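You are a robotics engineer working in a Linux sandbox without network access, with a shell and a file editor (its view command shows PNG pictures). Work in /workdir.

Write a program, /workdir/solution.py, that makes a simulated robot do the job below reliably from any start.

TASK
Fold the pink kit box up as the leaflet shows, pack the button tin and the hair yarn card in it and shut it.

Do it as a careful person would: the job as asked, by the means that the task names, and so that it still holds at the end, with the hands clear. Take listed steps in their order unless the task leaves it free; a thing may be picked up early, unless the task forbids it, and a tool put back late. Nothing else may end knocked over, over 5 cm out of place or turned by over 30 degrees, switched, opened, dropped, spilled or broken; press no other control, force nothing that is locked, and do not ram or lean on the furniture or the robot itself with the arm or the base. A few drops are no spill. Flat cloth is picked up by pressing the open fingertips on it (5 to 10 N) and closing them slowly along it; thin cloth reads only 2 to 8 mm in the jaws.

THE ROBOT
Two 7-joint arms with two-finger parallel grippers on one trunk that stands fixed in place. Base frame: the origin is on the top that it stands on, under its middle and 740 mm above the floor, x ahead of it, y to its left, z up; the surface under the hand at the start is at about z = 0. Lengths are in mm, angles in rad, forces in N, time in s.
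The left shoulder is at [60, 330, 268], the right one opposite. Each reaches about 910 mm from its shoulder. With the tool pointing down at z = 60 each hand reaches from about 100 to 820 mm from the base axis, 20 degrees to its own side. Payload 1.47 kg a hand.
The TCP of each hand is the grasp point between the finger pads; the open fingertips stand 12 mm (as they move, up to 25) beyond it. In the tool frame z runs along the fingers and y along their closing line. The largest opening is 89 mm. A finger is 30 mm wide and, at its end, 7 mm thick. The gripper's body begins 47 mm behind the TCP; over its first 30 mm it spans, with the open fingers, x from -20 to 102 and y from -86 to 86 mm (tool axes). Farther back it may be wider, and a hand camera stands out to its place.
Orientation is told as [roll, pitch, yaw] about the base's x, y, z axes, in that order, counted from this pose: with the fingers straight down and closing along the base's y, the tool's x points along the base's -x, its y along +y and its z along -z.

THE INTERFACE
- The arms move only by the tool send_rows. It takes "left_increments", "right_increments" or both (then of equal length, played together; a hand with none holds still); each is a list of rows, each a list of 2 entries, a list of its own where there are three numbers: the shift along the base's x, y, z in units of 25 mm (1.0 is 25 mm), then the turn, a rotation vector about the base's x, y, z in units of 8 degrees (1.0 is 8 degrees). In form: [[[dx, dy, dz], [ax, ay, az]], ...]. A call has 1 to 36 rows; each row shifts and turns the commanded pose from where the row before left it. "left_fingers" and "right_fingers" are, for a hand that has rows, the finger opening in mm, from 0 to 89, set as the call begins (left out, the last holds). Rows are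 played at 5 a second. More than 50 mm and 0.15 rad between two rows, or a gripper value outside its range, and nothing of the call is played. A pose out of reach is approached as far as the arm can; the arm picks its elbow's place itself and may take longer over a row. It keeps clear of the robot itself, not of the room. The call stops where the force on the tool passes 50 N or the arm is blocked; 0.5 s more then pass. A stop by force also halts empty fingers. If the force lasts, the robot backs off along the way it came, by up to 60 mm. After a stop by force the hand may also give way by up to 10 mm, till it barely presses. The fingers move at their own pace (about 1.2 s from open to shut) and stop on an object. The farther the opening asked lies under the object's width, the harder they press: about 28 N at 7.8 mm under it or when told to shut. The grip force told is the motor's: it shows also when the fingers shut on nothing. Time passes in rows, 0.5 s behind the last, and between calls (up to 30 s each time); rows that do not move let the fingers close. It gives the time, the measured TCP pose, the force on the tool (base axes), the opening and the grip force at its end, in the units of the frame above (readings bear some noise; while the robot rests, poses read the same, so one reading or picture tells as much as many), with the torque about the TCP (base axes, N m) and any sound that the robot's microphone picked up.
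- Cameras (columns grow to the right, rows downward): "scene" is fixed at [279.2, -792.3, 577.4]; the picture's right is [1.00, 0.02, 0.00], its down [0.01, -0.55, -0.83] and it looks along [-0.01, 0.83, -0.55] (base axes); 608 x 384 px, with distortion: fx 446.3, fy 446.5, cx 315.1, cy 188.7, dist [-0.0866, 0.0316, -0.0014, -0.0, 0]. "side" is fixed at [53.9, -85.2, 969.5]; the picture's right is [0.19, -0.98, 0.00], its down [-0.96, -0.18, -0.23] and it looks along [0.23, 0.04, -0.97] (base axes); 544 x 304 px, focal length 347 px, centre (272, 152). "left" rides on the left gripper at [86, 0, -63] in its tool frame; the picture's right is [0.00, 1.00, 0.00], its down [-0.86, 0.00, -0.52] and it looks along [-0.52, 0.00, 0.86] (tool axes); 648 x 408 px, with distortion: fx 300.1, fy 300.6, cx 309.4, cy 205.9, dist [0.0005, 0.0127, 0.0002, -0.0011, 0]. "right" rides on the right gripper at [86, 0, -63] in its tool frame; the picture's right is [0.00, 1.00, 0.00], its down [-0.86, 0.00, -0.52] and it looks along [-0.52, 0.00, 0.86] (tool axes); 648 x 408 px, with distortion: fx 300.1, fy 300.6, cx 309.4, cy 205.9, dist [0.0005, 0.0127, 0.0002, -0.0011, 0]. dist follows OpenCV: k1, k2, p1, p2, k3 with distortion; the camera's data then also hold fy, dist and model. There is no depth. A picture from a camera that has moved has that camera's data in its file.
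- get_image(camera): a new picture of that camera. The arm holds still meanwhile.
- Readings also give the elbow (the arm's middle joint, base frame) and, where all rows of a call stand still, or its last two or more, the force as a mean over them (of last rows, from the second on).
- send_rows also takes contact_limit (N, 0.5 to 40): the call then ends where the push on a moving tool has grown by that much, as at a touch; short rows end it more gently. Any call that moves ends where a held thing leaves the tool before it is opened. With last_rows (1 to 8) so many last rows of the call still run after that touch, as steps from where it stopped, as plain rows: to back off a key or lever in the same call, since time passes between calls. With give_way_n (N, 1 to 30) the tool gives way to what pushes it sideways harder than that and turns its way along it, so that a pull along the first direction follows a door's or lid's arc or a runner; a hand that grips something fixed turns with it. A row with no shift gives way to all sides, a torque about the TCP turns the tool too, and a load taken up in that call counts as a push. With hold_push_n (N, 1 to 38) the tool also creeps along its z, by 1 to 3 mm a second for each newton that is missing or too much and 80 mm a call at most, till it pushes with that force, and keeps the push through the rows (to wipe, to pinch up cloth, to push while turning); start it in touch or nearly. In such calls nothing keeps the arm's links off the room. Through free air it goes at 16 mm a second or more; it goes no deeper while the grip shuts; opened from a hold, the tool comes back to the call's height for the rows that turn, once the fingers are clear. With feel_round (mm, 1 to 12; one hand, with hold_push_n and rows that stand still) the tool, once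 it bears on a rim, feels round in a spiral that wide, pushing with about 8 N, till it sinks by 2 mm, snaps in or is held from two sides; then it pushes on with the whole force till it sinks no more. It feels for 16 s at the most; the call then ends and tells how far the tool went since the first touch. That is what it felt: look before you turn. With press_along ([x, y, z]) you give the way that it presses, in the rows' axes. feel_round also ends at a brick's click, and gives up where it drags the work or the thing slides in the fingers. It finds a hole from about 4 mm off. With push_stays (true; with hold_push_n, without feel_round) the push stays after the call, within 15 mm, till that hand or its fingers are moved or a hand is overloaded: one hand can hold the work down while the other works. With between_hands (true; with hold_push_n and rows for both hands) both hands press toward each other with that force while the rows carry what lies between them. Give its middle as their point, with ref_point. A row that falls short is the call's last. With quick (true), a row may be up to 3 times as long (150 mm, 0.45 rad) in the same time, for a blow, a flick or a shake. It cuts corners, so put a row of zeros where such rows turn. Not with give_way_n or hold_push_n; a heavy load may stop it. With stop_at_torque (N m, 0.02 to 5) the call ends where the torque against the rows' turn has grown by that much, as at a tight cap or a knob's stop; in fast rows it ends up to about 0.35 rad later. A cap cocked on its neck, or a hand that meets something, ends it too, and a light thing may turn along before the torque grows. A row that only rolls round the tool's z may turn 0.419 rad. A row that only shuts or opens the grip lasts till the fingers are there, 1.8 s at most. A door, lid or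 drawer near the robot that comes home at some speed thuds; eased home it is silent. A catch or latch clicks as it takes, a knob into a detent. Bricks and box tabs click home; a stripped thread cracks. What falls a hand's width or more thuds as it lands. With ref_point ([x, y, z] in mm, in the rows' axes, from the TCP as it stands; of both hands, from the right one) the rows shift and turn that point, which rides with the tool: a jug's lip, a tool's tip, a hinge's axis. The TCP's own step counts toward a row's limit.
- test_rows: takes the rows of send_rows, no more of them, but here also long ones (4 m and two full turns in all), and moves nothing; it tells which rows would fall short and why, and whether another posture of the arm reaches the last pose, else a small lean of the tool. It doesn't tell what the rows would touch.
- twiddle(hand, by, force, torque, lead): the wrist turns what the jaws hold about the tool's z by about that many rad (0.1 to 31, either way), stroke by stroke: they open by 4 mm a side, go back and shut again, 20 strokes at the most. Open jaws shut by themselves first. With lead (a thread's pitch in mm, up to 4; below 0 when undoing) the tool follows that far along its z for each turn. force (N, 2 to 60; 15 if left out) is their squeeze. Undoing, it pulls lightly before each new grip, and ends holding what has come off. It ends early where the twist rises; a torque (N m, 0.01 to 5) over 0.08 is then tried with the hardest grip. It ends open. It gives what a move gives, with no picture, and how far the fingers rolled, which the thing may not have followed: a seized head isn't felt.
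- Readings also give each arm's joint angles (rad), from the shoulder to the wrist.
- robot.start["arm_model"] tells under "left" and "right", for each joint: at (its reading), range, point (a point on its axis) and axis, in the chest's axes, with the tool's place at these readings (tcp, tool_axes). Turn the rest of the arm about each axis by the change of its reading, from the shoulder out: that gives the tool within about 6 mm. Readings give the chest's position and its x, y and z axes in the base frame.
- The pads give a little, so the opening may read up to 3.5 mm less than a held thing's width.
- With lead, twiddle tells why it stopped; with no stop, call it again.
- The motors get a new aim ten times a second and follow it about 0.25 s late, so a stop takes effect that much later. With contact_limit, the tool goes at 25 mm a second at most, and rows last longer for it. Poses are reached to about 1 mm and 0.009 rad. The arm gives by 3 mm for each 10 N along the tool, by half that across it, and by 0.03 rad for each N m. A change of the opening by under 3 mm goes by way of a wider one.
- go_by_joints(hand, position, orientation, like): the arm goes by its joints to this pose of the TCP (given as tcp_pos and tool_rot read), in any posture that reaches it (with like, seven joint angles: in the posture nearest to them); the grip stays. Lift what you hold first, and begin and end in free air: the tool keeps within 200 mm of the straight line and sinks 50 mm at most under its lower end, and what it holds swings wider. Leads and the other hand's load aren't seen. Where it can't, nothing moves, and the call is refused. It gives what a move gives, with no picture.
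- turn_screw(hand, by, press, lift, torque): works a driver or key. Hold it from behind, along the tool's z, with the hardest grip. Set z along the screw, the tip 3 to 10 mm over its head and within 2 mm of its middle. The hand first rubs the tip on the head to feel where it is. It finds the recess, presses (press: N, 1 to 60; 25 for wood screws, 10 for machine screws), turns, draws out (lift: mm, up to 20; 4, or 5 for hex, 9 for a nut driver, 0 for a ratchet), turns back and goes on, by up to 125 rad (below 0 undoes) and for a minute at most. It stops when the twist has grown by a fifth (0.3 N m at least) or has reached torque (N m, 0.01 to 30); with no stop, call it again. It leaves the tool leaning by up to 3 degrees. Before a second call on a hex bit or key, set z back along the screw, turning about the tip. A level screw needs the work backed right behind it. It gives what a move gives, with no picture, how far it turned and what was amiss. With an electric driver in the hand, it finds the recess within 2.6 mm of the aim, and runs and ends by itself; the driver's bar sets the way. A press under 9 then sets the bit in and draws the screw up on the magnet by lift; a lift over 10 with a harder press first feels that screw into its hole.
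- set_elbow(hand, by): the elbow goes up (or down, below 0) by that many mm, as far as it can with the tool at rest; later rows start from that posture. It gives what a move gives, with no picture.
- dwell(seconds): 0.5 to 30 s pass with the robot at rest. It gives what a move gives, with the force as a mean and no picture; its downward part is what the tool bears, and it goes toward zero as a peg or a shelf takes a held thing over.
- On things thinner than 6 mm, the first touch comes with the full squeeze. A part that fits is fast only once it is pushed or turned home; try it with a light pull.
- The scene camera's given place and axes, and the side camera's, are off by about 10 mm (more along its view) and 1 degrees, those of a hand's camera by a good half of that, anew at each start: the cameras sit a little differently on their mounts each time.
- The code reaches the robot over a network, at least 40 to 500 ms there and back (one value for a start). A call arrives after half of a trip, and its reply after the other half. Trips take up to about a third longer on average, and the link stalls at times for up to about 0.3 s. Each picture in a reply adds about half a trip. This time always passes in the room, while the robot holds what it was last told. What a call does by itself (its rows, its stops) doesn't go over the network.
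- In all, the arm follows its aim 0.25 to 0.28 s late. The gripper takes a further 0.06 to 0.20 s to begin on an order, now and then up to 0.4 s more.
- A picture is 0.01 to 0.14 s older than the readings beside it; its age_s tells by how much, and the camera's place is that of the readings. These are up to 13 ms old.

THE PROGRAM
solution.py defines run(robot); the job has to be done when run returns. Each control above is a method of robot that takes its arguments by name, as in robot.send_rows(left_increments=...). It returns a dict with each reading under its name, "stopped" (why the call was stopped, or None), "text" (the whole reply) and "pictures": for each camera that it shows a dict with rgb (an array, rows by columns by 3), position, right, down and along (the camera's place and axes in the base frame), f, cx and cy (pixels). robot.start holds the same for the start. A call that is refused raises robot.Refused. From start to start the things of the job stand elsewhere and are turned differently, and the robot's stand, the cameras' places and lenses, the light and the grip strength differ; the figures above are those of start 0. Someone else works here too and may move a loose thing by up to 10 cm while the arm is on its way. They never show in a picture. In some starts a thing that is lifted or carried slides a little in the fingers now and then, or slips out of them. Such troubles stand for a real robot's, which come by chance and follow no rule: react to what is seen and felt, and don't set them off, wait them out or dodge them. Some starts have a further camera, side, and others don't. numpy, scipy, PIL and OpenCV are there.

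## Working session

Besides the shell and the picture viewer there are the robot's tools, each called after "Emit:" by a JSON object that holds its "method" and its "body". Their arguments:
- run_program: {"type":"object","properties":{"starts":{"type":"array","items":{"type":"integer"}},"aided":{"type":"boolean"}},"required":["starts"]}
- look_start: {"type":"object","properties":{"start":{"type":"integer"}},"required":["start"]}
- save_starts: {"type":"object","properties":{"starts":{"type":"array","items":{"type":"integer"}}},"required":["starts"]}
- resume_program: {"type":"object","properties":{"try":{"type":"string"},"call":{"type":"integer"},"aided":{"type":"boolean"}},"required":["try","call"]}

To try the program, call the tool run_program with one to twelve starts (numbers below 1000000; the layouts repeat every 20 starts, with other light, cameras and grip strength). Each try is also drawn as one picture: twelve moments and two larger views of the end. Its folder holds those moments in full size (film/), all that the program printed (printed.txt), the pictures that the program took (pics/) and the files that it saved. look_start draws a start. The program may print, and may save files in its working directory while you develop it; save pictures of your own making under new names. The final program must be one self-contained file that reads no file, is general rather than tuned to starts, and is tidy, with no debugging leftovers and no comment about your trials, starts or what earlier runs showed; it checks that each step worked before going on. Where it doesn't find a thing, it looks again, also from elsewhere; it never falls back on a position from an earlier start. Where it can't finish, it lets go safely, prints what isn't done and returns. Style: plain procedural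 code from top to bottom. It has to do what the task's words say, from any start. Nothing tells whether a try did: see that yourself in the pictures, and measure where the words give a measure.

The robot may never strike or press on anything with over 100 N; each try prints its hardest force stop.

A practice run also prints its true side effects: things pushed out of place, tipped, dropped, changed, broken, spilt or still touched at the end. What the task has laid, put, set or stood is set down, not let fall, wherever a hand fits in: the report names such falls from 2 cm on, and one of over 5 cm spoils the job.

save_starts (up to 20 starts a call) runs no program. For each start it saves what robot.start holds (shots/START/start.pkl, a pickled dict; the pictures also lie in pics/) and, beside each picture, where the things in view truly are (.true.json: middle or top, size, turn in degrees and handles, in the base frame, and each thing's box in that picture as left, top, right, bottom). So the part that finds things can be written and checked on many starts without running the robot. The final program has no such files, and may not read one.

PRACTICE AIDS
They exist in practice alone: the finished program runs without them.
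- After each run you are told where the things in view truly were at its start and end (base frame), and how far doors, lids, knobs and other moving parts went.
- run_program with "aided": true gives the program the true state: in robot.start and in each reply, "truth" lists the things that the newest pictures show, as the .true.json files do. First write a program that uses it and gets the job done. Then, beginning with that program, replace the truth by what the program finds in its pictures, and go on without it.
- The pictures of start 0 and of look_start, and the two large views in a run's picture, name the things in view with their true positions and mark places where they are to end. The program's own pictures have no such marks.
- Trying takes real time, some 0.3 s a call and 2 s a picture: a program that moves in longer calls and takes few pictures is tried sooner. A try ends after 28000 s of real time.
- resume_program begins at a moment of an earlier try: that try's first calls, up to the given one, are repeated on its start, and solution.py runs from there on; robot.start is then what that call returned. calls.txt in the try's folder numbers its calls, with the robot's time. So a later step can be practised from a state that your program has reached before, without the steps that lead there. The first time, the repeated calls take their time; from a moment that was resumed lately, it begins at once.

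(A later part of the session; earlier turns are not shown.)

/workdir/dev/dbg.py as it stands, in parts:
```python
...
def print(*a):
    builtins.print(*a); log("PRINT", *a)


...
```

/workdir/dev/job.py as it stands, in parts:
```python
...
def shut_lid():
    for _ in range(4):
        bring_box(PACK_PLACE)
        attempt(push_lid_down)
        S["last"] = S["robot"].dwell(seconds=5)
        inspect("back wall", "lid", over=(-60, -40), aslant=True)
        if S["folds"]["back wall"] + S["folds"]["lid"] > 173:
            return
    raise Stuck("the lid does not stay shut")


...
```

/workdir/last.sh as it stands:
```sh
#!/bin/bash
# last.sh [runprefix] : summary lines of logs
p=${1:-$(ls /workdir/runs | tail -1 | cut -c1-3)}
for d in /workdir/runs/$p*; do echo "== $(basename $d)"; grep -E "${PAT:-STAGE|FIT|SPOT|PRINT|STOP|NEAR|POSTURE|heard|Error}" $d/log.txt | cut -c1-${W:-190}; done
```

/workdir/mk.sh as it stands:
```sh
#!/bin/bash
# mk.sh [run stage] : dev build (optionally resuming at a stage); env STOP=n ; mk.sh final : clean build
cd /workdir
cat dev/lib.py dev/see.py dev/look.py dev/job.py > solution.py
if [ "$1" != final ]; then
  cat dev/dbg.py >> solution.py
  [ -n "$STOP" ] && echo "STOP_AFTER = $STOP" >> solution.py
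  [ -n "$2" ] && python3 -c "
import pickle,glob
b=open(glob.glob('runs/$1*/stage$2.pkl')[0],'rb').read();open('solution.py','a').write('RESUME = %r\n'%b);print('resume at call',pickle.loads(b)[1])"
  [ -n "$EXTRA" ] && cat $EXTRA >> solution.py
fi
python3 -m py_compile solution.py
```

Emit:
{"method": "resume_program", "body": {"try": "036_start7", "call": 358, "aided": true}}

```text
start 7: the program ran to its end; ended at 978 s after 96 calls; force stops 0; side effects: none; picture: runs/049_start7/film.png
truly, at the start (base frame, mm): pink kit box middle [283.0, -113.0, 2.0], turned 166.0 degrees; button tin middle [521.0, 6.0, 10.0], turned 100.0 degrees; pink kit box inside top [283.0, -114.0, 3.0], turned 166.0 degrees; hair yarn card middle [473.0, -210.0, 10.0], turned -64.0 degrees; kit box leaflet middle [678.0, -223.0, 133.0], turned -99.0 degrees; pink kit box inner wall middle [322.0, 36.0, 2.0], turned to 0.0 degrees (shut 90.0, open 0.0); pink kit box wall top middle [315.0, 11.0, 2.0], turned to -0.0 degrees (shut 90.0, open 0.0); pink kit box left lid wing middle [321.0, -327.0, 2.0], turned to 0.0 degrees (shut 90.0, open 0.0); pink kit box left front ear middle [406.0, -38.0, 2.0], turned to -0.0 degrees (shut 90.0, open 0.0); thumb nut middle [440.0, 184.0, 8.0], turned -99.0 degrees; pink kit box front wall middle [308.0, -15.0, 2.0], turned to -0.0 degrees (shut 90.0, open 0.0); thread guide ring middle [315.0, 189.0, 6.0], turned -99.0 degrees; pink kit box left back ear middle [355.0, -234.0, 2.0], turned to 0.0 degrees (shut 90.0, open 0.0); thick mast rod middle [445.0, 275.0, 54.0], turned -99.0 degrees; spool pin middle [390.0, 283.0, 40.0], turned -99.0 degrees; white mast rod middle [499.0, 266.0, 53.0], turned -99.0 degrees
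truly, at the end (base frame, mm): pink kit box middle [333.0, -87.0, 2.0], turned -172.0 degrees; button tin middle [521.0, 6.0, 10.0], turned 100.0 degrees; pink kit box inside top [334.0, -88.0, 3.0], turned -172.0 degrees; hair yarn card middle [473.0, -210.0, 10.0], turned -64.0 degrees; pink kit box right lid wing middle [262.0, -101.0, 32.0], turned to 87.8 degrees (shut 90.0, open 0.0); pink kit box lid middle [334.0, -94.0, 50.0], turned to 91.5 degrees (shut 90.0, open 0.0); pink kit box right side middle [258.0, -98.0, 25.0], turned to 90.1 degrees (shut 90.0, open 0.0); pink kit box right back ear middle [295.0, -167.0, 25.0], turned to 89.4 degrees (shut 90.0, open 0.0); pink kit box back wall middle [345.0, -164.0, 25.0], turned to 87.2 degrees (shut 90.0, open 0.0); pink kit box wall top middle [323.0, -14.0, 49.0], turned to 78.6 degrees (shut 90.0, open 0.0); pink kit box lid flap middle [324.0, -22.0, 33.0], turned to 88.0 degrees (shut 90.0, open 0.0); pink kit box inner wall middle [323.0, -18.0, 27.0], turned to 100.3 degrees (shut 90.0, open 0.0); pink kit box front wall middle [322.0, -11.0, 25.0], turned to 89.5 degrees (shut 90.0, open 0.0); pink kit box left lid wing middle [406.0, -80.0, 32.0], turned to 87.8 degrees (shut 90.0, open 0.0); pink kit box left side middle [409.0, -75.0, 25.0], turned to 90.1 degrees (shut 90.0, open 0.0); kit box leaflet middle [678.0, -223.0, 133.0], turned -99.0 degrees
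truly, parts that move: pink kit box inner wall turns from 90 (shut) to 0 (open) degrees: 0 at the start, 0 to 100.3 on the way, 100.3 at the end; pink kit box wall top turns from 90 (shut) to 0 (open) degrees: -0 at the start, -0 to 80.7 on the way, 78.6 at the end; pink kit box left lid wing turns from 90 (shut) to 0 (open) degrees: 0 at the start, 0 to 88 on the way, 87.8 at the end; pink kit box left front ear turns from 90 (shut) to 0 (open) degrees: -0 at the start, -0 to 89.6 on the way, 89.6 at the end; pink kit box front wall turns from 90 (shut) to 0 (open) degrees: -0 at the start, -0 to 90.5 on the way, 89.5 at the end; pink kit box left back ear turns from 90 (shut) to 0 (open) degrees: 0 at the start, 0 to 90 on the way, 89.4 at the end; pink kit box lid flap turns from 90 (shut) to 0 (open) degrees: 88 at the start, 87.9 to 108.3 on the way, 88 at the end; pink kit box left side turns from 90 (shut) to 0 (open) degrees: 90.2 at the start, 90.1 to 90.2 on the way, 90.1 at the end
Setback: test abort
```

```bash
cd /workdir; PAT="FIT|PRINT|NEAR|STOP|leant|POSTURE|flap=|nudge.*bw" W=170 ./last.sh | head -50
```

```text
== 049_start7
[1]    wt=80.7 iw=98.3 fw=89.5 ffe=89.6 flap=88.0 fs=90.2 ns=90.2 fbe=85.7 nbe=86.7 nw=86.4 bw=35.1
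  FIT [7] inspect l 300.9 -110.4 19.6 err 2.2 0.2 -0.0 ag 0.88 n144 d0.21 | 
  FIT [10] confirm l 299.9 -108.7 20.2 err 1.8 2.2 0.5 ag 0.74 n77 d0.23 | 
  FIT [19] inspect l 332.1 -82.9 10.3 err 1.5 1.2 0.0 ag 0.99 n148 d0.19 | 
  FIT [23] confirm l 331.1 -84.7 10.6 err 0.2 -0.4 0.4 ag 0.94 n118 d0.18 | 
[26] hold_front/bear_down | l 43.9 86.3 48.0 F -0.9 1.5 2.4 STOP stopped in row 4 (left hand): the force on the tool changed by as much as was asked; the c  
PRINT Setback: test abort
  FIT [52] inspect l 331.5 -83.8 9.9 err -0.3 1.6 0.6 ag 0.97 n160 d0.29 bw 46.7(48.2)+-0.7 lid 30.7(29.5)+-0.8 | 
  FIT [56] confirm l 331.4 -85.4 9.0 err -0.7 0.1 -0.3 ag 0.82 n113 d0.24 | 
[59] hold_front/bear_down | l 43.6 85.4 48.4 F 0.3 -0.0 2.1 STOP stopped in row 4 (left hand): the force on the tool changed by as much as was asked; the c  
[78] push_lid_down/ease | r -21.2 33.7 101.0 F -0.8 0.8 1.6 w34.5 g0.7   flap=102.9 lid=66.4 nbe=89.2 bw=84.7 fbe=89.3
[79] push_lid_down/ease | r -22.8 39.8 85.0 F 0.2 0.5 1.1 w34.5 g0.4   flap=103.9 lid=73.7
[80] push_lid_down/ease | r -22.0 40.6 75.7 F -0.8 1.0 0.8 w34.5 g0.7   flap=108.3 lid=77.3 bw=85.5
[81] push_lid_down/ease | r -22.3 43.9 65.5 F 0.6 -0.1 0.4 w34.5 g0.7   flap=106.6 lid=81.4 bw=86.4
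[82] push_lid_down/ease | r -22.0 58.6 68.2 F -0.2 0.2 0.3 w34.1 g0.1   flap=97.4 lid=77.7 bw=90.0
[83] push_lid_down/ease | r -21.5 61.1 78.9 F -0.1 0.0 0.6 w34.1 g0.9   flap=96.7 lid=79.6
[84] push_lid_down/ease | r -21.4 62.9 63.0 F -0.4 0.2 0.1 w34.1 g0.1 POSTURE 1.1 -0.1 -0.3 2.7 0.2 0.4 -2.6 z566   flap=93.8 lid=85.9
[85] push_lid_down/ease | r -22.4 64.6 54.7 F -0.1 -0.1 -0.1 w34.1 g0.3   flap=91.2 lid=89.2
[86] push_lid_down/ease | r -21.5 65.1 47.3 F 0.2 -0.2 0.5 w34.1 g0.1   flap=88.2 lid=92.2
[87] push_lid_down/nudge | r -22.3 64.3 68.1 F 0.0 -0.1 0.1 w34.1 g0.1   bw=87.9
  FIT [96] inspect l 333.0 -85.4 8.9 err -0.1 1.4 0.4 ag 0.99 n162 d0.28 bw 84.9(87.2)+-0.5 lid 93.3(91.5)+-0.4 | 
```

```bash
cd /workdir; sed -i 's/S\["folds"\]\["lid"\] > 173/S["folds"]["lid"] > 175/' dev/job.py
cat > /tmp/x.py <<'E'
_run0 = run
def run(robot):
    global FLAP_BEND
    FLAP_BEND = (122, 132, 142)[int(abs(robot.start["left_tcp_pos"][0]) * 10) % 3]
    print("FLAP_BEND", FLAP_BEND)
    _run0(robot)
E
EXTRA=/tmp/x.py ./mk.sh
```

```text
(no output)
```

Emit:
{"method": "run_program", "body": {"starts": [0,1,2,3,4,5,6,8,9,10,13,14], "aided": true}}

```text
start 0: the program ran to its end; ended at 1465 s after 699 calls; force stops 2, the hardest at 55 N; side effects: bd leaflet was pushed out of place; picture: runs/050_start0/film.png
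truly, at the start (base frame, mm): pink kit box middle [216.0, 17.0, 2.0], turned 163.0 degrees; button tin middle [448.0, 39.0, 10.0], turned -126.0 degrees; pink kit box inside top [216.0, 15.0, 3.0], turned 163.0 degrees; hair yarn card middle [381.0, -122.0, 10.0], turned -110.0 degrees; kit box leaflet middle [607.0, -152.0, 133.0], turned -99.0 degrees; pink kit box left front ear middle [342.0, 85.0, 2.0], turned to -0.0 degrees (shut 90.0, open 0.0); thumb nut middle [370.0, 255.0, 8.0], turned -99.0 degrees; white mast rod middle [428.0, 337.0, 53.0], turned -99.0 degrees; thick mast rod middle [374.0, 345.0, 54.0], turned -99.0 degrees; pink kit box inner wall middle [261.0, 164.0, 2.0], turned to 0.0 degrees (shut 90.0, open 0.0); pink kit box wall top middle [253.0, 139.0, 2.0], turned to -0.0 degrees (shut 90.0, open 0.0); pink kit box left back ear middle [282.0, -108.0, 2.0], turned to 0.0 degrees (shut 90.0, open 0.0); pink kit box left side middle [312.0, -12.0, 2.0], turned to -0.0 degrees (shut 90.0, open 0.0); pink kit box front wall middle [246.0, 113.0, 2.0], turned to -0.0 degrees (shut 90.0, open 0.0); spool pin middle [320.0, 354.0, 40.0], turned -99.0 degrees; pink kit box left lid wing middle [244.0, -199.0, 2.0], turned to 0.0 degrees (shut 90.0, open 0.0)
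truly, at the end (base frame, mm): pink kit box middle [343.0, -89.0, 2.0], turned -172.0 degrees; button tin middle [311.0, -98.0, 13.0], turned -118.0 degrees; pink kit box inside top [343.0, -91.0, 3.0], turned -172.0 degrees; hair yarn card middle [366.0, -87.0, 13.0], turned 98.0 degrees; white mast rod middle [428.0, 337.0, 53.0], turned -99.0 degrees; thick mast rod middle [374.0, 345.0, 54.0], turned -99.0 degrees; thumb nut middle [370.0, 255.0, 8.0], turned -99.0 degrees; spool pin middle [320.0, 354.0, 40.0], turned -99.0 degrees; pin block middle [329.0, 352.0, 10.0], turned -99.0 degrees; kit box leaflet middle [607.0, -152.0, 133.0], turned -99.0 degrees; spool pin middle [275.0, 361.0, 40.0], turned -99.0 degrees; thread stand leaflet middle [683.0, 453.0, 133.0], turned -99.0 degrees; thread guide ring middle [244.0, 260.0, 6.0], turned -99.0 degrees; pink kit box left back ear middle [403.0, -155.0, 25.0], turned to 89.4 degrees (shut 90.0, open 0.0); spool pin middle [231.0, 368.0, 40.0], turned -99.0 degrees; pink kit box left front ear middle [380.0, -10.0, 25.0], turned to 89.6 degrees (shut 90.0, open 0.0)
truly, parts that move: pink kit box left front ear turns from 90 (shut) to 0 (open) degrees: -0 at the start, -72.4 to 161.5 on the way, 89.6 at the end; pink kit box inner wall turns from 90 (shut) to 0 (open) degrees: 0 at the start, 0 to 135.4 on the way, 104.9 at the end; pink kit box wall top turns from 90 (shut) to 0 (open) degrees: -0 at the start, -1 to 81.2 on the way, 73.9 at the end; pink kit box left back ear turns from 90 (shut) to 0 (open) degrees: 0 at the start, -72.4 to 161.8 on the way, 89.4 at the end; pink kit box left side turns from 90 (shut) to 0 (open) degrees: -0 at the start, -0 to 158.9 on the way, 89.9 at the end; pink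 kit box front wall turns from 90 (shut) to 0 (open) degrees: -0 at the start, -0.1 to 90.7 on the way, 89.7 at the end; pink kit box left lid wing turns from 90 (shut) to 0 (open) degrees: 0 at the start, 0 to 154.2 on the way, 87.8 at the end; pink kit box back wall turns from 90 (shut) to 0 (open) degrees: -0 at the start, -1 to 90.5 on the way, 87.4 at the end
FLAP_BEND 132
Setback: the right hand was stopped: stopped in row 11 (right hand): the force on the tool passed its limit at 50 N (the readings are from after the stop); the commanded pose is now the measured one
Setback: the right hand was stopped: stopped in row 14 (right hand): the force on the tool passed its limit at 55 N (the readings are from after the stop); the commanded pose is now the measured one
Stopped: the lid does not stay shut. Not done: shut the lid.

start 1: the program ran to its end; ended at 39 s after 23 calls; force stops 0; side effects: none; picture: runs/050_start1/film.png
truly, at the start (base frame, mm): pink kit box middle [259.0, -133.0, 2.0], turned -178.0 degrees; button tin middle [468.0, -77.0, 10.0], turned -124.0 degrees; pink kit box inside top [259.0, -135.0, 3.0], turned -178.0 degrees; hair yarn card middle [438.0, -265.0, 10.0], turned -79.0 degrees; pink kit box lid flap middle [267.0, -419.0, 2.0], turned to 0.0 degrees (shut 90.0, open 0.0); pink kit box left lid wing middle [355.0, -329.0, 2.0], turned to 0.0 degrees (shut 90.0, open 0.0); white mast rod middle [463.0, 231.0, 53.0], turned -99.0 degrees; pink kit box lid middle [265.0, -328.0, 2.0], turned to 0.0 degrees (shut 90.0, open 0.0); thumb nut middle [405.0, 149.0, 8.0], turned -99.0 degrees; pink kit box left front ear middle [356.0, -28.0, 2.0], turned to -0.0 degrees (shut 90.0, open 0.0); bead doll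 leaflet middle [387.0, -785.0, 133.0], turned -99.0 degrees; thick mast rod middle [409.0, 239.0, 54.0], turned -99.0 degrees; kit box leaflet middle [643.0, -252.0, 133.0], turned -98.0 degrees; doll wig middle [150.0, -540.0, 17.0], turned -124.0 degrees; pink kit box left side middle [359.0, -130.0, 2.0], turned to -0.0 degrees (shut 90.0, open 0.0); pink kit box left back ear middle [362.0, -230.0, 2.0], turned to 0.0 degrees (shut 90.0, open 0.0)
truly, at the end (base frame, mm): pink kit box middle [259.0, -133.0, 2.0], turned -178.0 degrees; button tin middle [468.0, -77.0, 10.0], turned -124.0 degrees; pink kit box inside top [259.0, -135.0, 3.0], turned -178.0 degrees; hair yarn card middle [438.0, -265.0, 10.0], turned -79.0 degrees; pink kit box right side middle [159.0, -136.0, 2.0], turned to -0.0 degrees (shut 90.0, open 0.0); pink kit box front wall middle [256.0, -33.0, 2.0], turned to -0.0 degrees (shut 90.0, open 0.0); pink kit box right front ear middle [156.0, -34.0, 2.0], turned to -0.0 degrees (shut 90.0, open 0.0); pink kit box back wall middle [262.0, -233.0, 2.0], turned to -0.0 degrees (shut 90.0, open 0.0); pink kit box wall top middle [255.0, -6.0, 2.0], turned to -0.0 degrees (shut 90.0, open 0.0); pink kit box right back ear middle [162.0, -236.0, 2.0], turned to 0.0 degrees (shut 90.0, open 0.0); pink kit box left side middle [359.0, -130.0, 2.0], turned to -0.0 degrees (shut 90.0, open 0.0); pink kit box inner wall middle [254.0, 20.0, 2.0], turned to 0.0 degrees (shut 90.0, open 0.0); pink kit box left front ear middle [356.0, -28.0, 2.0], turned to -0.0 degrees (shut 90.0, open 0.0); white mast rod middle [463.0, 231.0, 53.0], turned -99.0 degrees; pink kit box left back ear middle [362.0, -230.0, 2.0], turned to 0.0 degrees (shut 90.0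, open 0.0); thick mast rod middle [409.0, 239.0, 54.0], turned -99.0 degrees
truly, parts that move: pink kit box lid flap turns from 90 (shut) to 0 (open) degrees: 0 at the start, 0 to 0 on the way, 0 at the end; pink kit box left lid wing turns from 90 (shut) to 0 (open) degrees: 0 at the start, 0 to 0 on the way, 0 at the end; pink kit box lid turns from 90 (shut) to 0 (open) degrees: 0 at the start, 0 to 0 on the way, 0 at the end; pink kit box left front ear turns from 90 (shut) to 0 (open) degrees: -0 at the start, -0 to -0 on the way, -0 at the end; pink kit box left side turns from 90 (shut) to 0 (open) degrees: -0 at the start, -0 to -0 on the way, -0 at the end; pink kit box left back ear turns from 90 (shut) to 0 (open) degrees: 0 at the start, 0 to 0 on the way, 0 at the end; pink kit box back wall turns from 90 (shut) to 0 (open) degrees: -0 at the start, -0 to -0 on the way, -0 at the end; pink kit box inner wall turns from 90 (shut) to 0 (open) degrees: 0 at the start, 0 to 0 on the way, 0 at the end
FLAP_BEND 132
Stopped: the right hand was stopped: out of reach. Not done: find the blank, clear the table, fold the sides, fold the ears, lock the front wall, fold the wings and the flap, raise the back wall, pack the tin and the yarn card, shut the lid.

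start 2: the program ran to its end; ended at 1255 s after 653 calls; force stops 0; side effects: none; picture: runs/050_start2/film.png
truly, at the start (base frame, mm): pink kit box middle [285.0, -44.0, 2.0], turned -166.0 degrees; button tin middle [530.0, 62.0, 10.0], turned 52.0 degrees; pink kit box inside top [285.0, -46.0, 3.0], turned -166.0 degrees; hair yarn card middle [492.0, -146.0, 10.0], turned -65.0 degrees; pink kit box left front ear middle [356.0, 80.0, 2.0], turned to -0.0 degrees (shut 90.0, open 0.0); pink kit box left lid wing middle [421.0, -214.0, 2.0], turned to 0.0 degrees (shut 90.0, open 0.0); pink kit box lid middle [334.0, -234.0, 2.0], turned to 0.0 degrees (shut 90.0, open 0.0); pink kit box wall top middle [253.0, 79.0, 2.0], turned to -0.0 degrees (shut 90.0, open 0.0); pink kit box inner wall middle [247.0, 104.0, 2.0], turned to 0.0 degrees (shut 90.0, open 0.0); pink kit box lid flap middle [356.0, -321.0, 2.0], turned to 0.0 degrees (shut 90.0, open 0.0); pink kit box front wall middle [260.0, 53.0, 2.0], turned to -0.0 degrees (shut 90.0, open 0.0); pink kit box left side middle [382.0, -20.0, 2.0], turned to -0.0 degrees (shut 90.0, open 0.0); thumb nut middle [440.0, 255.0, 8.0], turned -99.0 degrees; thread guide ring middle [315.0, 260.0, 6.0], turned -99.0 degrees; pink kit box back wall middle [310.0, -142.0, 2.0], turned to -0.0 degrees (shut 90.0, open 0.0); thick mast rod middle [445.0, 345.0, 54.0], turned -99.0 degrees
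truly, at the end (base frame, mm): pink kit box middle [340.0, -88.0, 2.0], turned -170.0 degrees; button tin middle [310.0, -96.0, 13.0], turned 63.0 degrees; pink kit box inside top [341.0, -89.0, 3.0], turned -170.0 degrees; hair yarn card middle [363.0, -85.0, 13.0], turned 100.0 degrees; white mast rod middle [499.0, 337.0, 53.0], turned -99.0 degrees; thick mast rod middle [445.0, 345.0, 54.0], turned -99.0 degrees; thumb nut middle [440.0, 255.0, 8.0], turned -99.0 degrees; spool pin middle [390.0, 354.0, 40.0], turned -99.0 degrees; spool pin middle [346.0, 361.0, 40.0], turned -99.0 degrees; pin block middle [400.0, 352.0, 10.0], turned -99.0 degrees; thread guide ring middle [315.0, 260.0, 6.0], turned -99.0 degrees; spool pin middle [301.0, 368.0, 40.0], turned -99.0 degrees; bead doll leaflet middle [423.0, -679.0, 133.0], turned -99.0 degrees; kit box leaflet middle [678.0, -152.0, 133.0], turned -99.0 degrees; pink kit box left front ear middle [375.0, -7.0, 25.0], turned to 89.6 degrees (shut 90.0, open 0.0); pink kit box left back ear middle [402.0, -152.0, 25.0], turned to 89.4 degrees (shut 90.0, open 0.0)
truly, parts that move: pink kit box left front ear turns from 90 (shut) to 0 (open) degrees: -0 at the start, -72.9 to 160.2 on the way, 89.6 at the end; pink kit box left lid wing turns from 90 (shut) to 0 (open) degrees: 0 at the start, 0 to 157 on the way, 89.4 at the end; pink kit box lid turns from 90 (shut) to 0 (open) degrees: 0 at the start, -0.6 to 93.9 on the way, 93.8 at the end; pink kit box wall top turns from 90 (shut) to 0 (open) degrees: -0 at the start, -1 to 80.4 on the way, 76.3 at the end; pink kit box inner wall turns from 90 (shut) to 0 (open) degrees: 0 at the start, 0 to 124 on the way, 102.6 at the end; pink kit box lid flap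 turns from 90 (shut) to 0 (open) degrees: 0 at the start, 0 to 124.8 on the way, 85.9 at the end; pink kit box front wall turns from 90 (shut) to 0 (open) degrees: -0 at the start, -0.1 to 90.7 on the way, 89.6 at the end; pink kit box left side turns from 90 (shut) to 0 (open) degrees: -0 at the start, -0 to 159.2 on the way, 89.5 at the end
FLAP_BEND 122
The box is folded, packed and shut.

start 3: the program ran to its end; ended at 1466 s after 732 calls; force stops 1, the hardest at 50 N; side effects: none; picture: runs/050_start3/film.png
truly, at the start (base frame, mm): pink kit box middle [173.0, -74.0, 2.0], turned 148.0 degrees; button tin middle [429.0, 6.0, 10.0], turned -98.0 degrees; pink kit box inside top [172.0, -76.0, 3.0], turned 148.0 degrees; hair yarn card middle [323.0, -167.0, 10.0], turned -125.0 degrees; kit box leaflet middle [572.0, -188.0, 133.0], turned -99.0 degrees; pink kit box inner wall middle [255.0, 56.0, 2.0], turned to 0.0 degrees (shut 90.0, open 0.0); thumb nut middle [334.0, 220.0, 8.0], turned -99.0 degrees; pink kit box left front ear middle [313.0, -41.0, 2.0], turned to -0.0 degrees (shut 90.0, open 0.0); pink kit box wall top middle [241.0, 33.0, 2.0], turned to -0.0 degrees (shut 90.0, open 0.0); white mast rod middle [393.0, 301.0, 53.0], turned -99.0 degrees; pink kit box front wall middle [227.0, 11.0, 2.0], turned to -0.0 degrees (shut 90.0, open 0.0); thick mast rod middle [339.0, 310.0, 54.0], turned -99.0 degrees; spool pin middle [284.0, 319.0, 40.0], turned -99.0 degrees; thread guide ring middle [208.0, 224.0, 6.0], turned -99.0 degrees; pink kit box left side middle [258.0, -128.0, 2.0], turned to -0.0 degrees (shut 90.0, open 0.0); pink kit box right front ear middle [144.0, 66.0, 2.0], turned to -0.0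 degrees (shut 90.0, open 0.0)
truly, at the end (base frame, mm): pink kit box middle [338.0, -88.0, 2.0], turned -172.0 degrees; button tin middle [305.0, -97.0, 13.0], turned -90.0 degrees; pink kit box inside top [338.0, -89.0, 3.0], turned -172.0 degrees; hair yarn card middle [360.0, -84.0, 13.0], turned 99.0 degrees; white mast rod middle [393.0, 301.0, 53.0], turned -99.0 degrees; thick mast rod middle [339.0, 310.0, 54.0], turned -99.0 degrees; kit box leaflet middle [572.0, -188.0, 133.0], turned -99.0 degrees; thumb nut middle [334.0, 220.0, 8.0], turned -99.0 degrees; thread stand leaflet middle [648.0, 418.0, 133.0], turned -99.0 degrees; spool pin middle [284.0, 319.0, 40.0], turned -99.0 degrees; pin block middle [294.0, 317.0, 10.0], turned -99.0 degrees; spool pin middle [240.0, 326.0, 40.0], turned -99.0 degrees; pink kit box left front ear middle [374.0, -8.0, 25.0], turned to 89.6 degrees (shut 90.0, open 0.0); pink kit box back wall middle [349.0, -165.0, 25.0], turned to 87.4 degrees (shut 90.0, open 0.0); pink kit box wall top middle [327.0, -15.0, 50.0], turned to 72.7 degrees (shut 90.0, open 0.0); spool pin middle [195.0, 333.0, 40.0], turned -99.0 degrees
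truly, parts that move: pink kit box inner wall turns from 90 (shut) to 0 (open) degrees: 0 at the start, 0 to 128.8 on the way, 106.1 at the end; pink kit box left front ear turns from 90 (shut) to 0 (open) degrees: -0 at the start, -71.5 to 160.2 on the way, 89.6 at the end; pink kit box wall top turns from 90 (shut) to 0 (open) degrees: -0 at the start, -1 to 80.6 on the way, 72.7 at the end; pink kit box front wall turns from 90 (shut) to 0 (open) degrees: -0 at the start, -0.1 to 90.6 on the way, 89.7 at the end; pink kit box left side turns from 90 (shut) to 0 (open) degrees: -0 at the start, -0 to 158.9 on the way, 89.5 at the end; pink kit box right front ear turns from 90 (shut) to 0 (open) degrees: -0 at the start, -72.1 to 160.2 on the way, 89.6 at the end; pink kit box right side turns from 90 (shut) to 0 (open) degrees: -0 at the start, -0 to 158.9 on the way, 89.5 at the end; pink kit box left back ear turns from 90 (shut) to 0 (open) degrees: 0 at the start, -71.5 to 159.7 on the way, 89.4 at the end
FLAP_BEND 122
Setback: the right hand was stopped: stopped in row 11 (right hand): the force on the tool passed its limit at 50 N (the readings are from after the stop); the commanded pose is now the measured one
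The box is folded, packed and shut.

start 4: the program ran to its end; ended at 37 s after 23 calls; force stops 0; side effects: none; picture: runs/050_start4/film.png
truly, at the start (base frame, mm): pink kit box middle [281.0, -170.0, 2.0], turned 146.0 degrees; button tin middle [481.0, -16.0, 10.0], turned -95.0 degrees; pink kit box inside top [280.0, -171.0, 3.0], turned 146.0 degrees; hair yarn card middle [463.0, -220.0, 10.0], turned -112.0 degrees; pink kit box inner wall middle [366.0, -42.0, 2.0], turned to 0.0 degrees (shut 90.0, open 0.0); bead doll leaflet middle [423.0, -750.0, 133.0], turned -99.0 degrees; pink kit box left lid wing middle [245.0, -384.0, 2.0], turned to 0.0 degrees (shut 90.0, open 0.0); thumb nut middle [440.0, 184.0, 8.0], turned -99.0 degrees; pink kit box wall top middle [351.0, -64.0, 2.0], turned to -0.0 degrees (shut 90.0, open 0.0); pink kit box left back ear middle [308.0, -308.0, 2.0], turned to 0.0 degrees (shut 90.0, open 0.0); doll wig middle [185.0, -505.0, 17.0], turned -124.0 degrees; pink kit box front wall middle [336.0, -86.0, 2.0], turned to -0.0 degrees (shut 90.0, open 0.0); pink kit box left front ear middle [421.0, -140.0, 2.0], turned to -0.0 degrees (shut 90.0, open 0.0); doll arm middle [232.0, -685.0, 40.0], turned 81.0 degrees; white mast rod middle [499.0, 266.0, 53.0], turned -99.0 degrees; thick mast rod middle [445.0, 275.0, 54.0], turned -99.0 degrees
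truly, at the end (base frame, mm): pink kit box middle [281.0, -170.0, 2.0], turned 146.0 degrees; button tin middle [481.0, -16.0, 10.0], turned -95.0 degrees; pink kit box inside top [280.0, -171.0, 3.0], turned 146.0 degrees; hair yarn card middle [463.0, -220.0, 10.0], turned -112.0 degrees; pink kit box right side middle [197.0, -114.0, 2.0], turned to -0.0 degrees (shut 90.0, open 0.0); pink kit box right front ear middle [254.0, -29.0, 2.0], turned to -0.0 degrees (shut 90.0, open 0.0); pink kit box right back ear middle [142.0, -197.0, 2.0], turned to 0.0 degrees (shut 90.0, open 0.0); pink kit box front wall middle [336.0, -86.0, 2.0], turned to -0.0 degrees (shut 90.0, open 0.0); pink kit box back wall middle [225.0, -253.0, 2.0], turned to -0.0 degrees (shut 90.0, open 0.0); pink kit box wall top middle [351.0, -64.0, 2.0], turned to -0.0 degrees (shut 90.0, open 0.0); thick mast rod middle [445.0, 275.0, 54.0], turned -99.0 degrees; pink kit box inner wall middle [366.0, -42.0, 2.0], turned to 0.0 degrees (shut 90.0, open 0.0); white mast rod middle [499.0, 266.0, 53.0], turned -99.0 degrees; pink kit box left side middle [364.0, -225.0, 2.0], turned to -0.0 degrees (shut 90.0, open 0.0); spool pin middle [390.0, 283.0, 40.0], turned -99.0 degrees; pink kit box left front ear middle [421.0, -140.0, 2.0], turned to -0.0 degrees (shut 90.0, open 0.0)
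truly, parts that move: pink kit box inner wall turns from 90 (shut) to 0 (open) degrees: 0 at the start, 0 to 0 on the way, 0 at the end; pink kit box left lid wing turns from 90 (shut) to 0 (open) degrees: 0 at the start, 0 to 0 on the way, 0 at the end; pink kit box wall top turns from 90 (shut) to 0 (open) degrees: -0 at the start, -0 to -0 on the way, -0 at the end; pink kit box left back ear turns from 90 (shut) to 0 (open) degrees: 0 at the start, 0 to 0 on the way, 0 at the end; pink kit box front wall turns from 90 (shut) to 0 (open) degrees: -0 at the start, -0 to -0 on the way, -0 at the end; pink kit box left front ear turns from 90 (shut) to 0 (open) degrees: -0 at the start, -0 to -0 on the way, -0 at the end; pink kit box left side turns from 90 (shut) to 0 (open) degrees: -0 at the start, -0 to -0 on the way, -0 at the end; pink kit box right front ear turns from 90 (shut) to 0 (open) degrees: -0 at the start, -0 to -0 on the way, -0 at the end
FLAP_BEND 132
Stopped: the right hand was stopped: out of reach. Not done: find the blank, clear the table, fold the sides, fold the ears, lock the front wall, fold the wings and the flap, raise the back wall, pack the tin and the yarn card, shut the lid.

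start 5: the program ran to its end; ended at 1459 s after 713 calls; force stops 2, the hardest at 55 N; side effects: bd leaflet was pushed out of place; picture: runs/050_start5/film.png
truly, at the start (base frame, mm): pink kit box middle [208.0, -78.0, 2.0], turned -166.0 degrees; button tin middle [364.0, 157.0, 10.0], turned 30.0 degrees; pink kit box inside top [209.0, -80.0, 3.0], turned -166.0 degrees; hair yarn card middle [446.0, -17.0, 10.0], turned -112.0 degrees; kit box leaflet middle [607.0, -152.0, 133.0], turned -99.0 degrees; pink kit box left back ear middle [330.0, -150.0, 2.0], turned to 0.0 degrees (shut 90.0, open 0.0); pink kit box left lid wing middle [344.0, -248.0, 2.0], turned to 0.0 degrees (shut 90.0, open 0.0); pink kit box left side middle [305.0, -54.0, 2.0], turned to -0.0 degrees (shut 90.0, open 0.0); pink kit box back wall middle [233.0, -175.0, 2.0], turned to -0.0 degrees (shut 90.0, open 0.0); pink kit box lid middle [256.0, -267.0, 2.0], turned to 0.0 degrees (shut 90.0, open 0.0); thumb nut middle [370.0, 255.0, 8.0], turned -99.0 degrees; pink kit box left front ear middle [280.0, 46.0, 2.0], turned to -0.0 degrees (shut 90.0, open 0.0); thick mast rod middle [374.0, 345.0, 54.0], turned -99.0 degrees; white mast rod middle [428.0, 337.0, 53.0], turned -99.0 degrees; spool pin middle [320.0, 354.0, 40.0], turned -99.0 degrees; pink kit box lid flap middle [278.0, -355.0, 2.0], turned to 0.0 degrees (shut 90.0, open 0.0)
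truly, at the end (base frame, mm): pink kit box middle [342.0, -88.0, 2.0], turned -172.0 degrees; button tin middle [310.0, -95.0, 13.0], turned 38.0 degrees; pink kit box inside top [343.0, -90.0, 3.0], turned -172.0 degrees; hair yarn card middle [363.0, -82.0, 13.0], turned 99.0 degrees; white mast rod middle [428.0, 337.0, 53.0], turned -99.0 degrees; thick mast rod middle [374.0, 345.0, 54.0], turned -99.0 degrees; thumb nut middle [370.0, 255.0, 8.0], turned -99.0 degrees; spool pin middle [320.0, 354.0, 40.0], turned -99.0 degrees; pin block middle [329.0, 352.0, 10.0], turned -99.0 degrees; kit box leaflet middle [607.0, -152.0, 133.0], turned -99.0 degrees; spool pin middle [275.0, 361.0, 40.0], turned -99.0 degrees; thread stand leaflet middle [683.0, 453.0, 133.0], turned -99.0 degrees; thread guide ring middle [244.0, 260.0, 6.0], turned -99.0 degrees; spool pin middle [231.0, 368.0, 40.0], turned -99.0 degrees; pink kit box left back ear middle [403.0, -153.0, 25.0], turned to 89.4 degrees (shut 90.0, open 0.0); pink kit box left front ear middle [379.0, -8.0, 25.0], turned to 89.6 degrees (shut 90.0, open 0.0)
truly, parts that move: pink kit box left back ear turns from 90 (shut) to 0 (open) degrees: 0 at the start, -73.6 to 157.9 on the way, 89.4 at the end; pink kit box left lid wing turns from 90 (shut) to 0 (open) degrees: 0 at the start, 0 to 158.2 on the way, 91.5 at the end; pink kit box left side turns from 90 (shut) to 0 (open) degrees: -0 at the start, -0 to 159.3 on the way, 89.5 at the end; pink kit box back wall turns from 90 (shut) to 0 (open) degrees: -0 at the start, -1.3 to 90.5 on the way, 87.3 at the end; pink kit box lid turns from 90 (shut) to 0 (open) degrees: 0 at the start, -0.6 to 93 on the way, 92.7 at the end; pink kit box left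 front ear turns from 90 (shut) to 0 (open) degrees: -0 at the start, -73.6 to 156.2 on the way, 89.6 at the end; pink kit box lid flap turns from 90 (shut) to 0 (open) degrees: 0 at the start, 0 to 143.9 on the way, 86.9 at the end; pink kit box front wall turns from 90 (shut) to 0 (open) degrees: -0 at the start, -0.1 to 90.6 on the way, 89.6 at the end
FLAP_BEND 142
Setback: the right hand was stopped: stopped in row 14 (right hand): the force on the tool passed its limit at 55 N (the readings are from after the stop); the commanded pose is now the measured one
Setback: the right hand was stopped: stopped in row 14 (right hand): the force on the tool passed its limit at 55 N (the readings are from after the stop); the commanded pose is now the measured one
Setback: the box is not where it was seen
Stopped: the lid does not stay shut. Not done: shut the lid.

start 6: the program ran to its end; ended at 1631 s after 815 calls; force stops 0; side effects: none; picture: runs/050_start6/film.png
truly, at the start (base frame, mm): pink kit box middle [256.0, 39.0, 2.0], turned 137.0 degrees; button tin middle [434.0, 7.0, 10.0], turned -99.0 degrees; pink kit box inside top [255.0, 38.0, 3.0], turned 137.0 degrees; hair yarn card middle [344.0, -187.0, 10.0], turned -75.0 degrees; pink kit box inner wall middle [361.0, 152.0, 2.0], turned to 0.0 degrees (shut 90.0, open 0.0); pink kit box left front ear middle [399.0, 46.0, 2.0], turned to -0.0 degrees (shut 90.0, open 0.0); pink kit box wall top middle [343.0, 132.0, 2.0], turned to -0.0 degrees (shut 90.0, open 0.0); pink kit box front wall middle [324.0, 113.0, 2.0], turned to -0.0 degrees (shut 90.0, open 0.0); thumb nut middle [370.0, 255.0, 8.0], turned -99.0 degrees; white mast rod middle [428.0, 337.0, 53.0],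 turned -99.0 degrees; thick mast rod middle [374.0, 345.0, 54.0], turned -99.0 degrees; kit box leaflet middle [607.0, -152.0, 133.0], turned -99.0 degrees; pink kit box left side middle [330.0, -29.0, 2.0], turned to -0.0 degrees (shut 90.0, open 0.0); pink kit box right front ear middle [252.0, 182.0, 2.0], turned to -0.0 degrees (shut 90.0, open 0.0); spool pin middle [320.0, 354.0, 40.0], turned -99.0 degrees; thread guide ring middle [244.0, 260.0, 6.0], turned -99.0 degrees
truly, at the end (base frame, mm): pink kit box middle [341.0, -92.0, 2.0], turned -173.0 degrees; button tin middle [308.0, -99.0, 13.0], turned -92.0 degrees; pink kit box inside top [342.0, -93.0, 3.0], turned -173.0 degrees; hair yarn card middle [362.0, -88.0, 13.0], turned 97.0 degrees; white mast rod middle [428.0, 337.0, 53.0], turned -99.0 degrees; thick mast rod middle [374.0, 345.0, 54.0], turned -99.0 degrees; thumb nut middle [370.0, 255.0, 8.0], turned -99.0 degrees; spool pin middle [320.0, 354.0, 40.0], turned -99.0 degrees; pin block middle [329.0, 352.0, 10.0], turned -99.0 degrees; kit box leaflet middle [607.0, -152.0, 133.0], turned -99.0 degrees; spool pin middle [275.0, 361.0, 40.0], turned -99.0 degrees; thread stand leaflet middle [683.0, 453.0, 133.0], turned -99.0 degrees; thread guide ring middle [244.0, 260.0, 6.0], turned -99.0 degrees; pink kit box left back ear middle [400.0, -159.0, 25.0], turned to 89.4 degrees (shut 90.0, open 0.0); spool pin middle [231.0, 368.0, 40.0], turned -99.0 degrees; pink kit box left front ear middle [380.0, -13.0, 25.0], turned to 89.6 degrees (shut 90.0, open 0.0)
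truly, parts that move: pink kit box inner wall turns from 90 (shut) to 0 (open) degrees: 0 at the start, 0 to 132.3 on the way, 104.9 at the end; pink kit box left front ear turns from 90 (shut) to 0 (open) degrees: -0 at the start, -72 to 158.2 on the way, 89.6 at the end; pink kit box wall top turns from 90 (shut) to 0 (open) degrees: -0 at the start, -1 to 80.7 on the way, 73.9 at the end; pink kit box front wall turns from 90 (shut) to 0 (open) degrees: -0 at the start, -0.1 to 90.6 on the way, 89.6 at the end; pink kit box left side turns from 90 (shut) to 0 (open) degrees: -0 at the start, -0 to 158.8 on the way, 89.5 at the end; pink kit box right front ear turns from 90 (shut) to 0 (open) degrees: -0 at the start, -73.9 to 160.7 on the way, 89.6 at the end; pink kit box left back ear turns from 90 (shut) to 0 (open) degrees: 0 at the start, -71.9 to 159.6 on the way, 89.4 at the end; pink kit box back wall turns from 90 (shut) to 0 (open) degrees: -0 at the start, -1.6 to 90.5 on the way, 87.4 at the end
FLAP_BEND 132
Setback: the hair yarn card is not where it was seen
Stopped: the lid does not stay shut. Not done: shut the lid.

start 8: the program ran to its end; ended at 1298 s after 680 calls; force stops 0; side effects: none; picture: runs/050_start8/film.png
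truly, at the start (base frame, mm): pink kit box middle [289.0, 3.0, 2.0], turned -177.0 degrees; button tin middle [488.0, 99.0, 10.0], turned 29.0 degrees; pink kit box inside top [289.0, 1.0, 3.0], turned -177.0 degrees; hair yarn card middle [484.0, -70.0, 10.0], turned -103.0 degrees; pink kit box left back ear middle [394.0, -90.0, 2.0], turned to 0.0 degrees (shut 90.0, open 0.0); pink kit box left lid wing middle [390.0, -189.0, 2.0], turned to 0.0 degrees (shut 90.0, open 0.0); thumb nut middle [440.0, 255.0, 8.0], turned -99.0 degrees; pink kit box left front ear middle [382.0, 111.0, 2.0], turned to -0.0 degrees (shut 90.0, open 0.0); thick mast rod middle [445.0, 345.0, 54.0], turned -99.0 degrees; white mast rod middle [499.0, 337.0, 53.0], turned -99.0 degrees; kit box leaflet middle [678.0, -152.0, 133.0], turned -99.0 degrees; pink kit box lid middle [300.0, -192.0, 2.0], turned to 0.0 degrees (shut 90.0, open 0.0); pink kit box back wall middle [295.0, -97.0, 2.0], turned to -0.0 degrees (shut 90.0, open 0.0); spool pin middle [390.0, 354.0, 40.0], turned -99.0 degrees; pink kit box left side middle [389.0, 9.0, 2.0], turned to -0.0 degrees (shut 90.0, open 0.0); thread guide ring middle [315.0, 260.0, 6.0], turned -99.0 degrees
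truly, at the end (base frame, mm): pink kit box middle [339.0, -85.0, 2.0], turned -171.0 degrees; button tin middle [309.0, -94.0, 13.0], turned 37.0 degrees; pink kit box inside top [339.0, -87.0, 3.0], turned -171.0 degrees; hair yarn card middle [362.0, -85.0, 13.0], turned 99.0 degrees; white mast rod middle [499.0, 337.0, 53.0], turned -99.0 degrees; thick mast rod middle [445.0, 345.0, 54.0], turned -99.0 degrees; thumb nut middle [440.0, 255.0, 8.0], turned -99.0 degrees; spool pin middle [390.0, 354.0, 40.0], turned -99.0 degrees; spool pin middle [346.0, 361.0, 40.0], turned -99.0 degrees; pin block middle [400.0, 352.0, 10.0], turned -99.0 degrees; thread guide ring middle [315.0, 260.0, 6.0], turned -99.0 degrees; spool pin middle [301.0, 368.0, 40.0], turned -99.0 degrees; bead doll leaflet middle [423.0, -679.0, 133.0], turned -99.0 degrees; kit box leaflet middle [678.0, -152.0, 133.0], turned -99.0 degrees; pink kit box left front ear middle [374.0, -5.0, 25.0], turned to 89.6 degrees (shut 90.0, open 0.0); pink kit box left back ear middle [400.0, -150.0, 25.0], turned to 89.4 degrees (shut 90.0, open 0.0)
truly, parts that move: pink kit box left back ear turns from 90 (shut) to 0 (open) degrees: 0 at the start, -73.4 to 158.8 on the way, 89.4 at the end; pink kit box left lid wing turns from 90 (shut) to 0 (open) degrees: 0 at the start, 0 to 157.6 on the way, 90.3 at the end; pink kit box left front ear turns from 90 (shut) to 0 (open) degrees: -0 at the start, -73.5 to 158.3 on the way, 89.6 at the end; pink kit box lid turns from 90 (shut) to 0 (open) degrees: 0 at the start, -0.2 to 92.4 on the way, 91.9 at the end; pink kit box back wall turns from 90 (shut) to 0 (open) degrees: -0 at the start, -0.9 to 90.5 on the way, 87.2 at the end; pink kit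 box left side turns from 90 (shut) to 0 (open) degrees: -0 at the start, -0 to 159.4 on the way, 89.4 at the end; pink kit box inner wall turns from 90 (shut) to 0 (open) degrees: 0 at the start, 0 to 108 on the way, 96.8 at the end; pink kit box wall top turns from 90 (shut) to 0 (open) degrees: -0 at the start, -1 to 97.4 on the way, 82.3 at the end
FLAP_BEND 142
Setback: the inner wall is not pinched against the front wall
The box is folded, packed and shut.

start 9: the program ran to its end; ended at 1287 s after 677 calls; force stops 0; side effects: none; picture: runs/050_start9/film.png
truly, at the start (base frame, mm): pink kit box middle [330.0, 5.0, 2.0], turned 153.0 degrees; button tin middle [525.0, 47.0, 10.0], turned 41.0 degrees; pink kit box inside top [329.0, 4.0, 3.0], turned 153.0 degrees; hair yarn card middle [482.0, -102.0, 10.0], turned -108.0 degrees; pink kit box inner wall middle [400.0, 142.0, 2.0], turned to 0.0 degrees (shut 90.0, open 0.0); pink kit box wall top middle [388.0, 118.0, 2.0], turned to -0.0 degrees (shut 90.0, open 0.0); pink kit box left back ear middle [374.0, -129.0, 2.0], turned to 0.0 degrees (shut 90.0, open 0.0); pink kit box front wall middle [375.0, 94.0, 2.0], turned to -0.0 degrees (shut 90.0, open 0.0); pink kit box left front ear middle [466.0, 51.0, 2.0], turned to -0.0 degrees (shut 90.0, open 0.0); thumb nut middle [440.0, 255.0, 8.0], turned -99.0 degrees; pink kit box left lid wing middle [320.0, -212.0, 2.0], turned to 0.0 degrees (shut 90.0, open 0.0); pink kit box left side middle [419.0, -40.0, 2.0], turned to -0.0 degrees (shut 90.0, open 0.0); thick mast rod middle [445.0, 345.0, 54.0], turned -99.0 degrees; white mast rod middle [499.0, 337.0, 53.0], turned -99.0 degrees; pink kit box right front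 ear middle [287.0, 142.0, 2.0], turned to -0.0 degrees (shut 90.0, open 0.0); kit box leaflet middle [678.0, -152.0, 133.0], turned -99.0 degrees
truly, at the end (base frame, mm): pink kit box middle [337.0, -88.0, 2.0], turned -171.0 degrees; pink kit box inside top [337.0, -89.0, 3.0], turned -171.0 degrees; hair yarn card middle [359.0, -88.0, 13.0], turned 99.0 degrees; white mast rod middle [499.0, 337.0, 53.0], turned -99.0 degrees; thick mast rod middle [445.0, 345.0, 54.0], turned -99.0 degrees; thumb nut middle [440.0, 255.0, 8.0], turned -99.0 degrees; pin block middle [400.0, 352.0, 10.0], turned -99.0 degrees; thread guide ring middle [315.0, 260.0, 6.0], turned -99.0 degrees; bead doll leaflet middle [423.0, -679.0, 133.0], turned -99.0 degrees; kit box leaflet middle [678.0, -152.0, 133.0], turned -99.0 degrees; pink kit box left back ear middle [398.0, -152.0, 25.0], turned to 89.4 degrees (shut 90.0, open 0.0); pink kit box left front ear middle [372.0, -8.0, 25.0], turned to 89.6 degrees (shut 90.0, open 0.0); pink kit box back wall middle [349.0, -164.0, 25.0], turned to 87.4 degrees (shut 90.0, open 0.0); pink kit box wall top middle [325.0, -15.0, 49.0], turned to 75.3 degrees (shut 90.0, open 0.0); thread stand base middle [395.0, 510.0, 14.0], turned -99.0 degrees; pink kit box front wall middle [325.0, -12.0, 25.0], turned to 89.6 degrees (shut 90.0, open 0.0)
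truly, parts that move: pink kit box inner wall turns from 90 (shut) to 0 (open) degrees: 0 at the start, 0 to 127 on the way, 103.6 at the end; pink kit box wall top turns from 90 (shut) to 0 (open) degrees: -0 at the start, -1 to 80.5 on the way, 75.3 at the end; pink kit box left back ear turns from 90 (shut) to 0 (open) degrees: 0 at the start, -69.8 to 157.8 on the way, 89.4 at the end; pink kit box front wall turns from 90 (shut) to 0 (open) degrees: -0 at the start, -0.1 to 90.6 on the way, 89.6 at the end; pink kit box left front ear turns from 90 (shut) to 0 (open) degrees: -0 at the start, -69.9 to 159.1 on the way, 89.6 at the end; pink kit box left lid wing turns from 90 (shut) to 0 (open) degrees: 0 at the start, 0 to 156.5 on the way, 89.8 at the end; pink kit box left side turns from 90 (shut) to 0 (open) degrees: -0 at the start, -0 to 157.9 on the way, 89.5 at the end; pink kit box right front ear turns from 90 (shut) to 0 (open) degrees: -0 at the start, -73.2 to 161.6 on the way, 89.6 at the end
FLAP_BEND 132
Setback: the left hand was stopped: out of reach
The box is folded, packed and shut.

start 10: the program ran to its end; ended at 1515 s after 745 calls; force stops 0; side effects: none; picture: runs/050_start10/film.png
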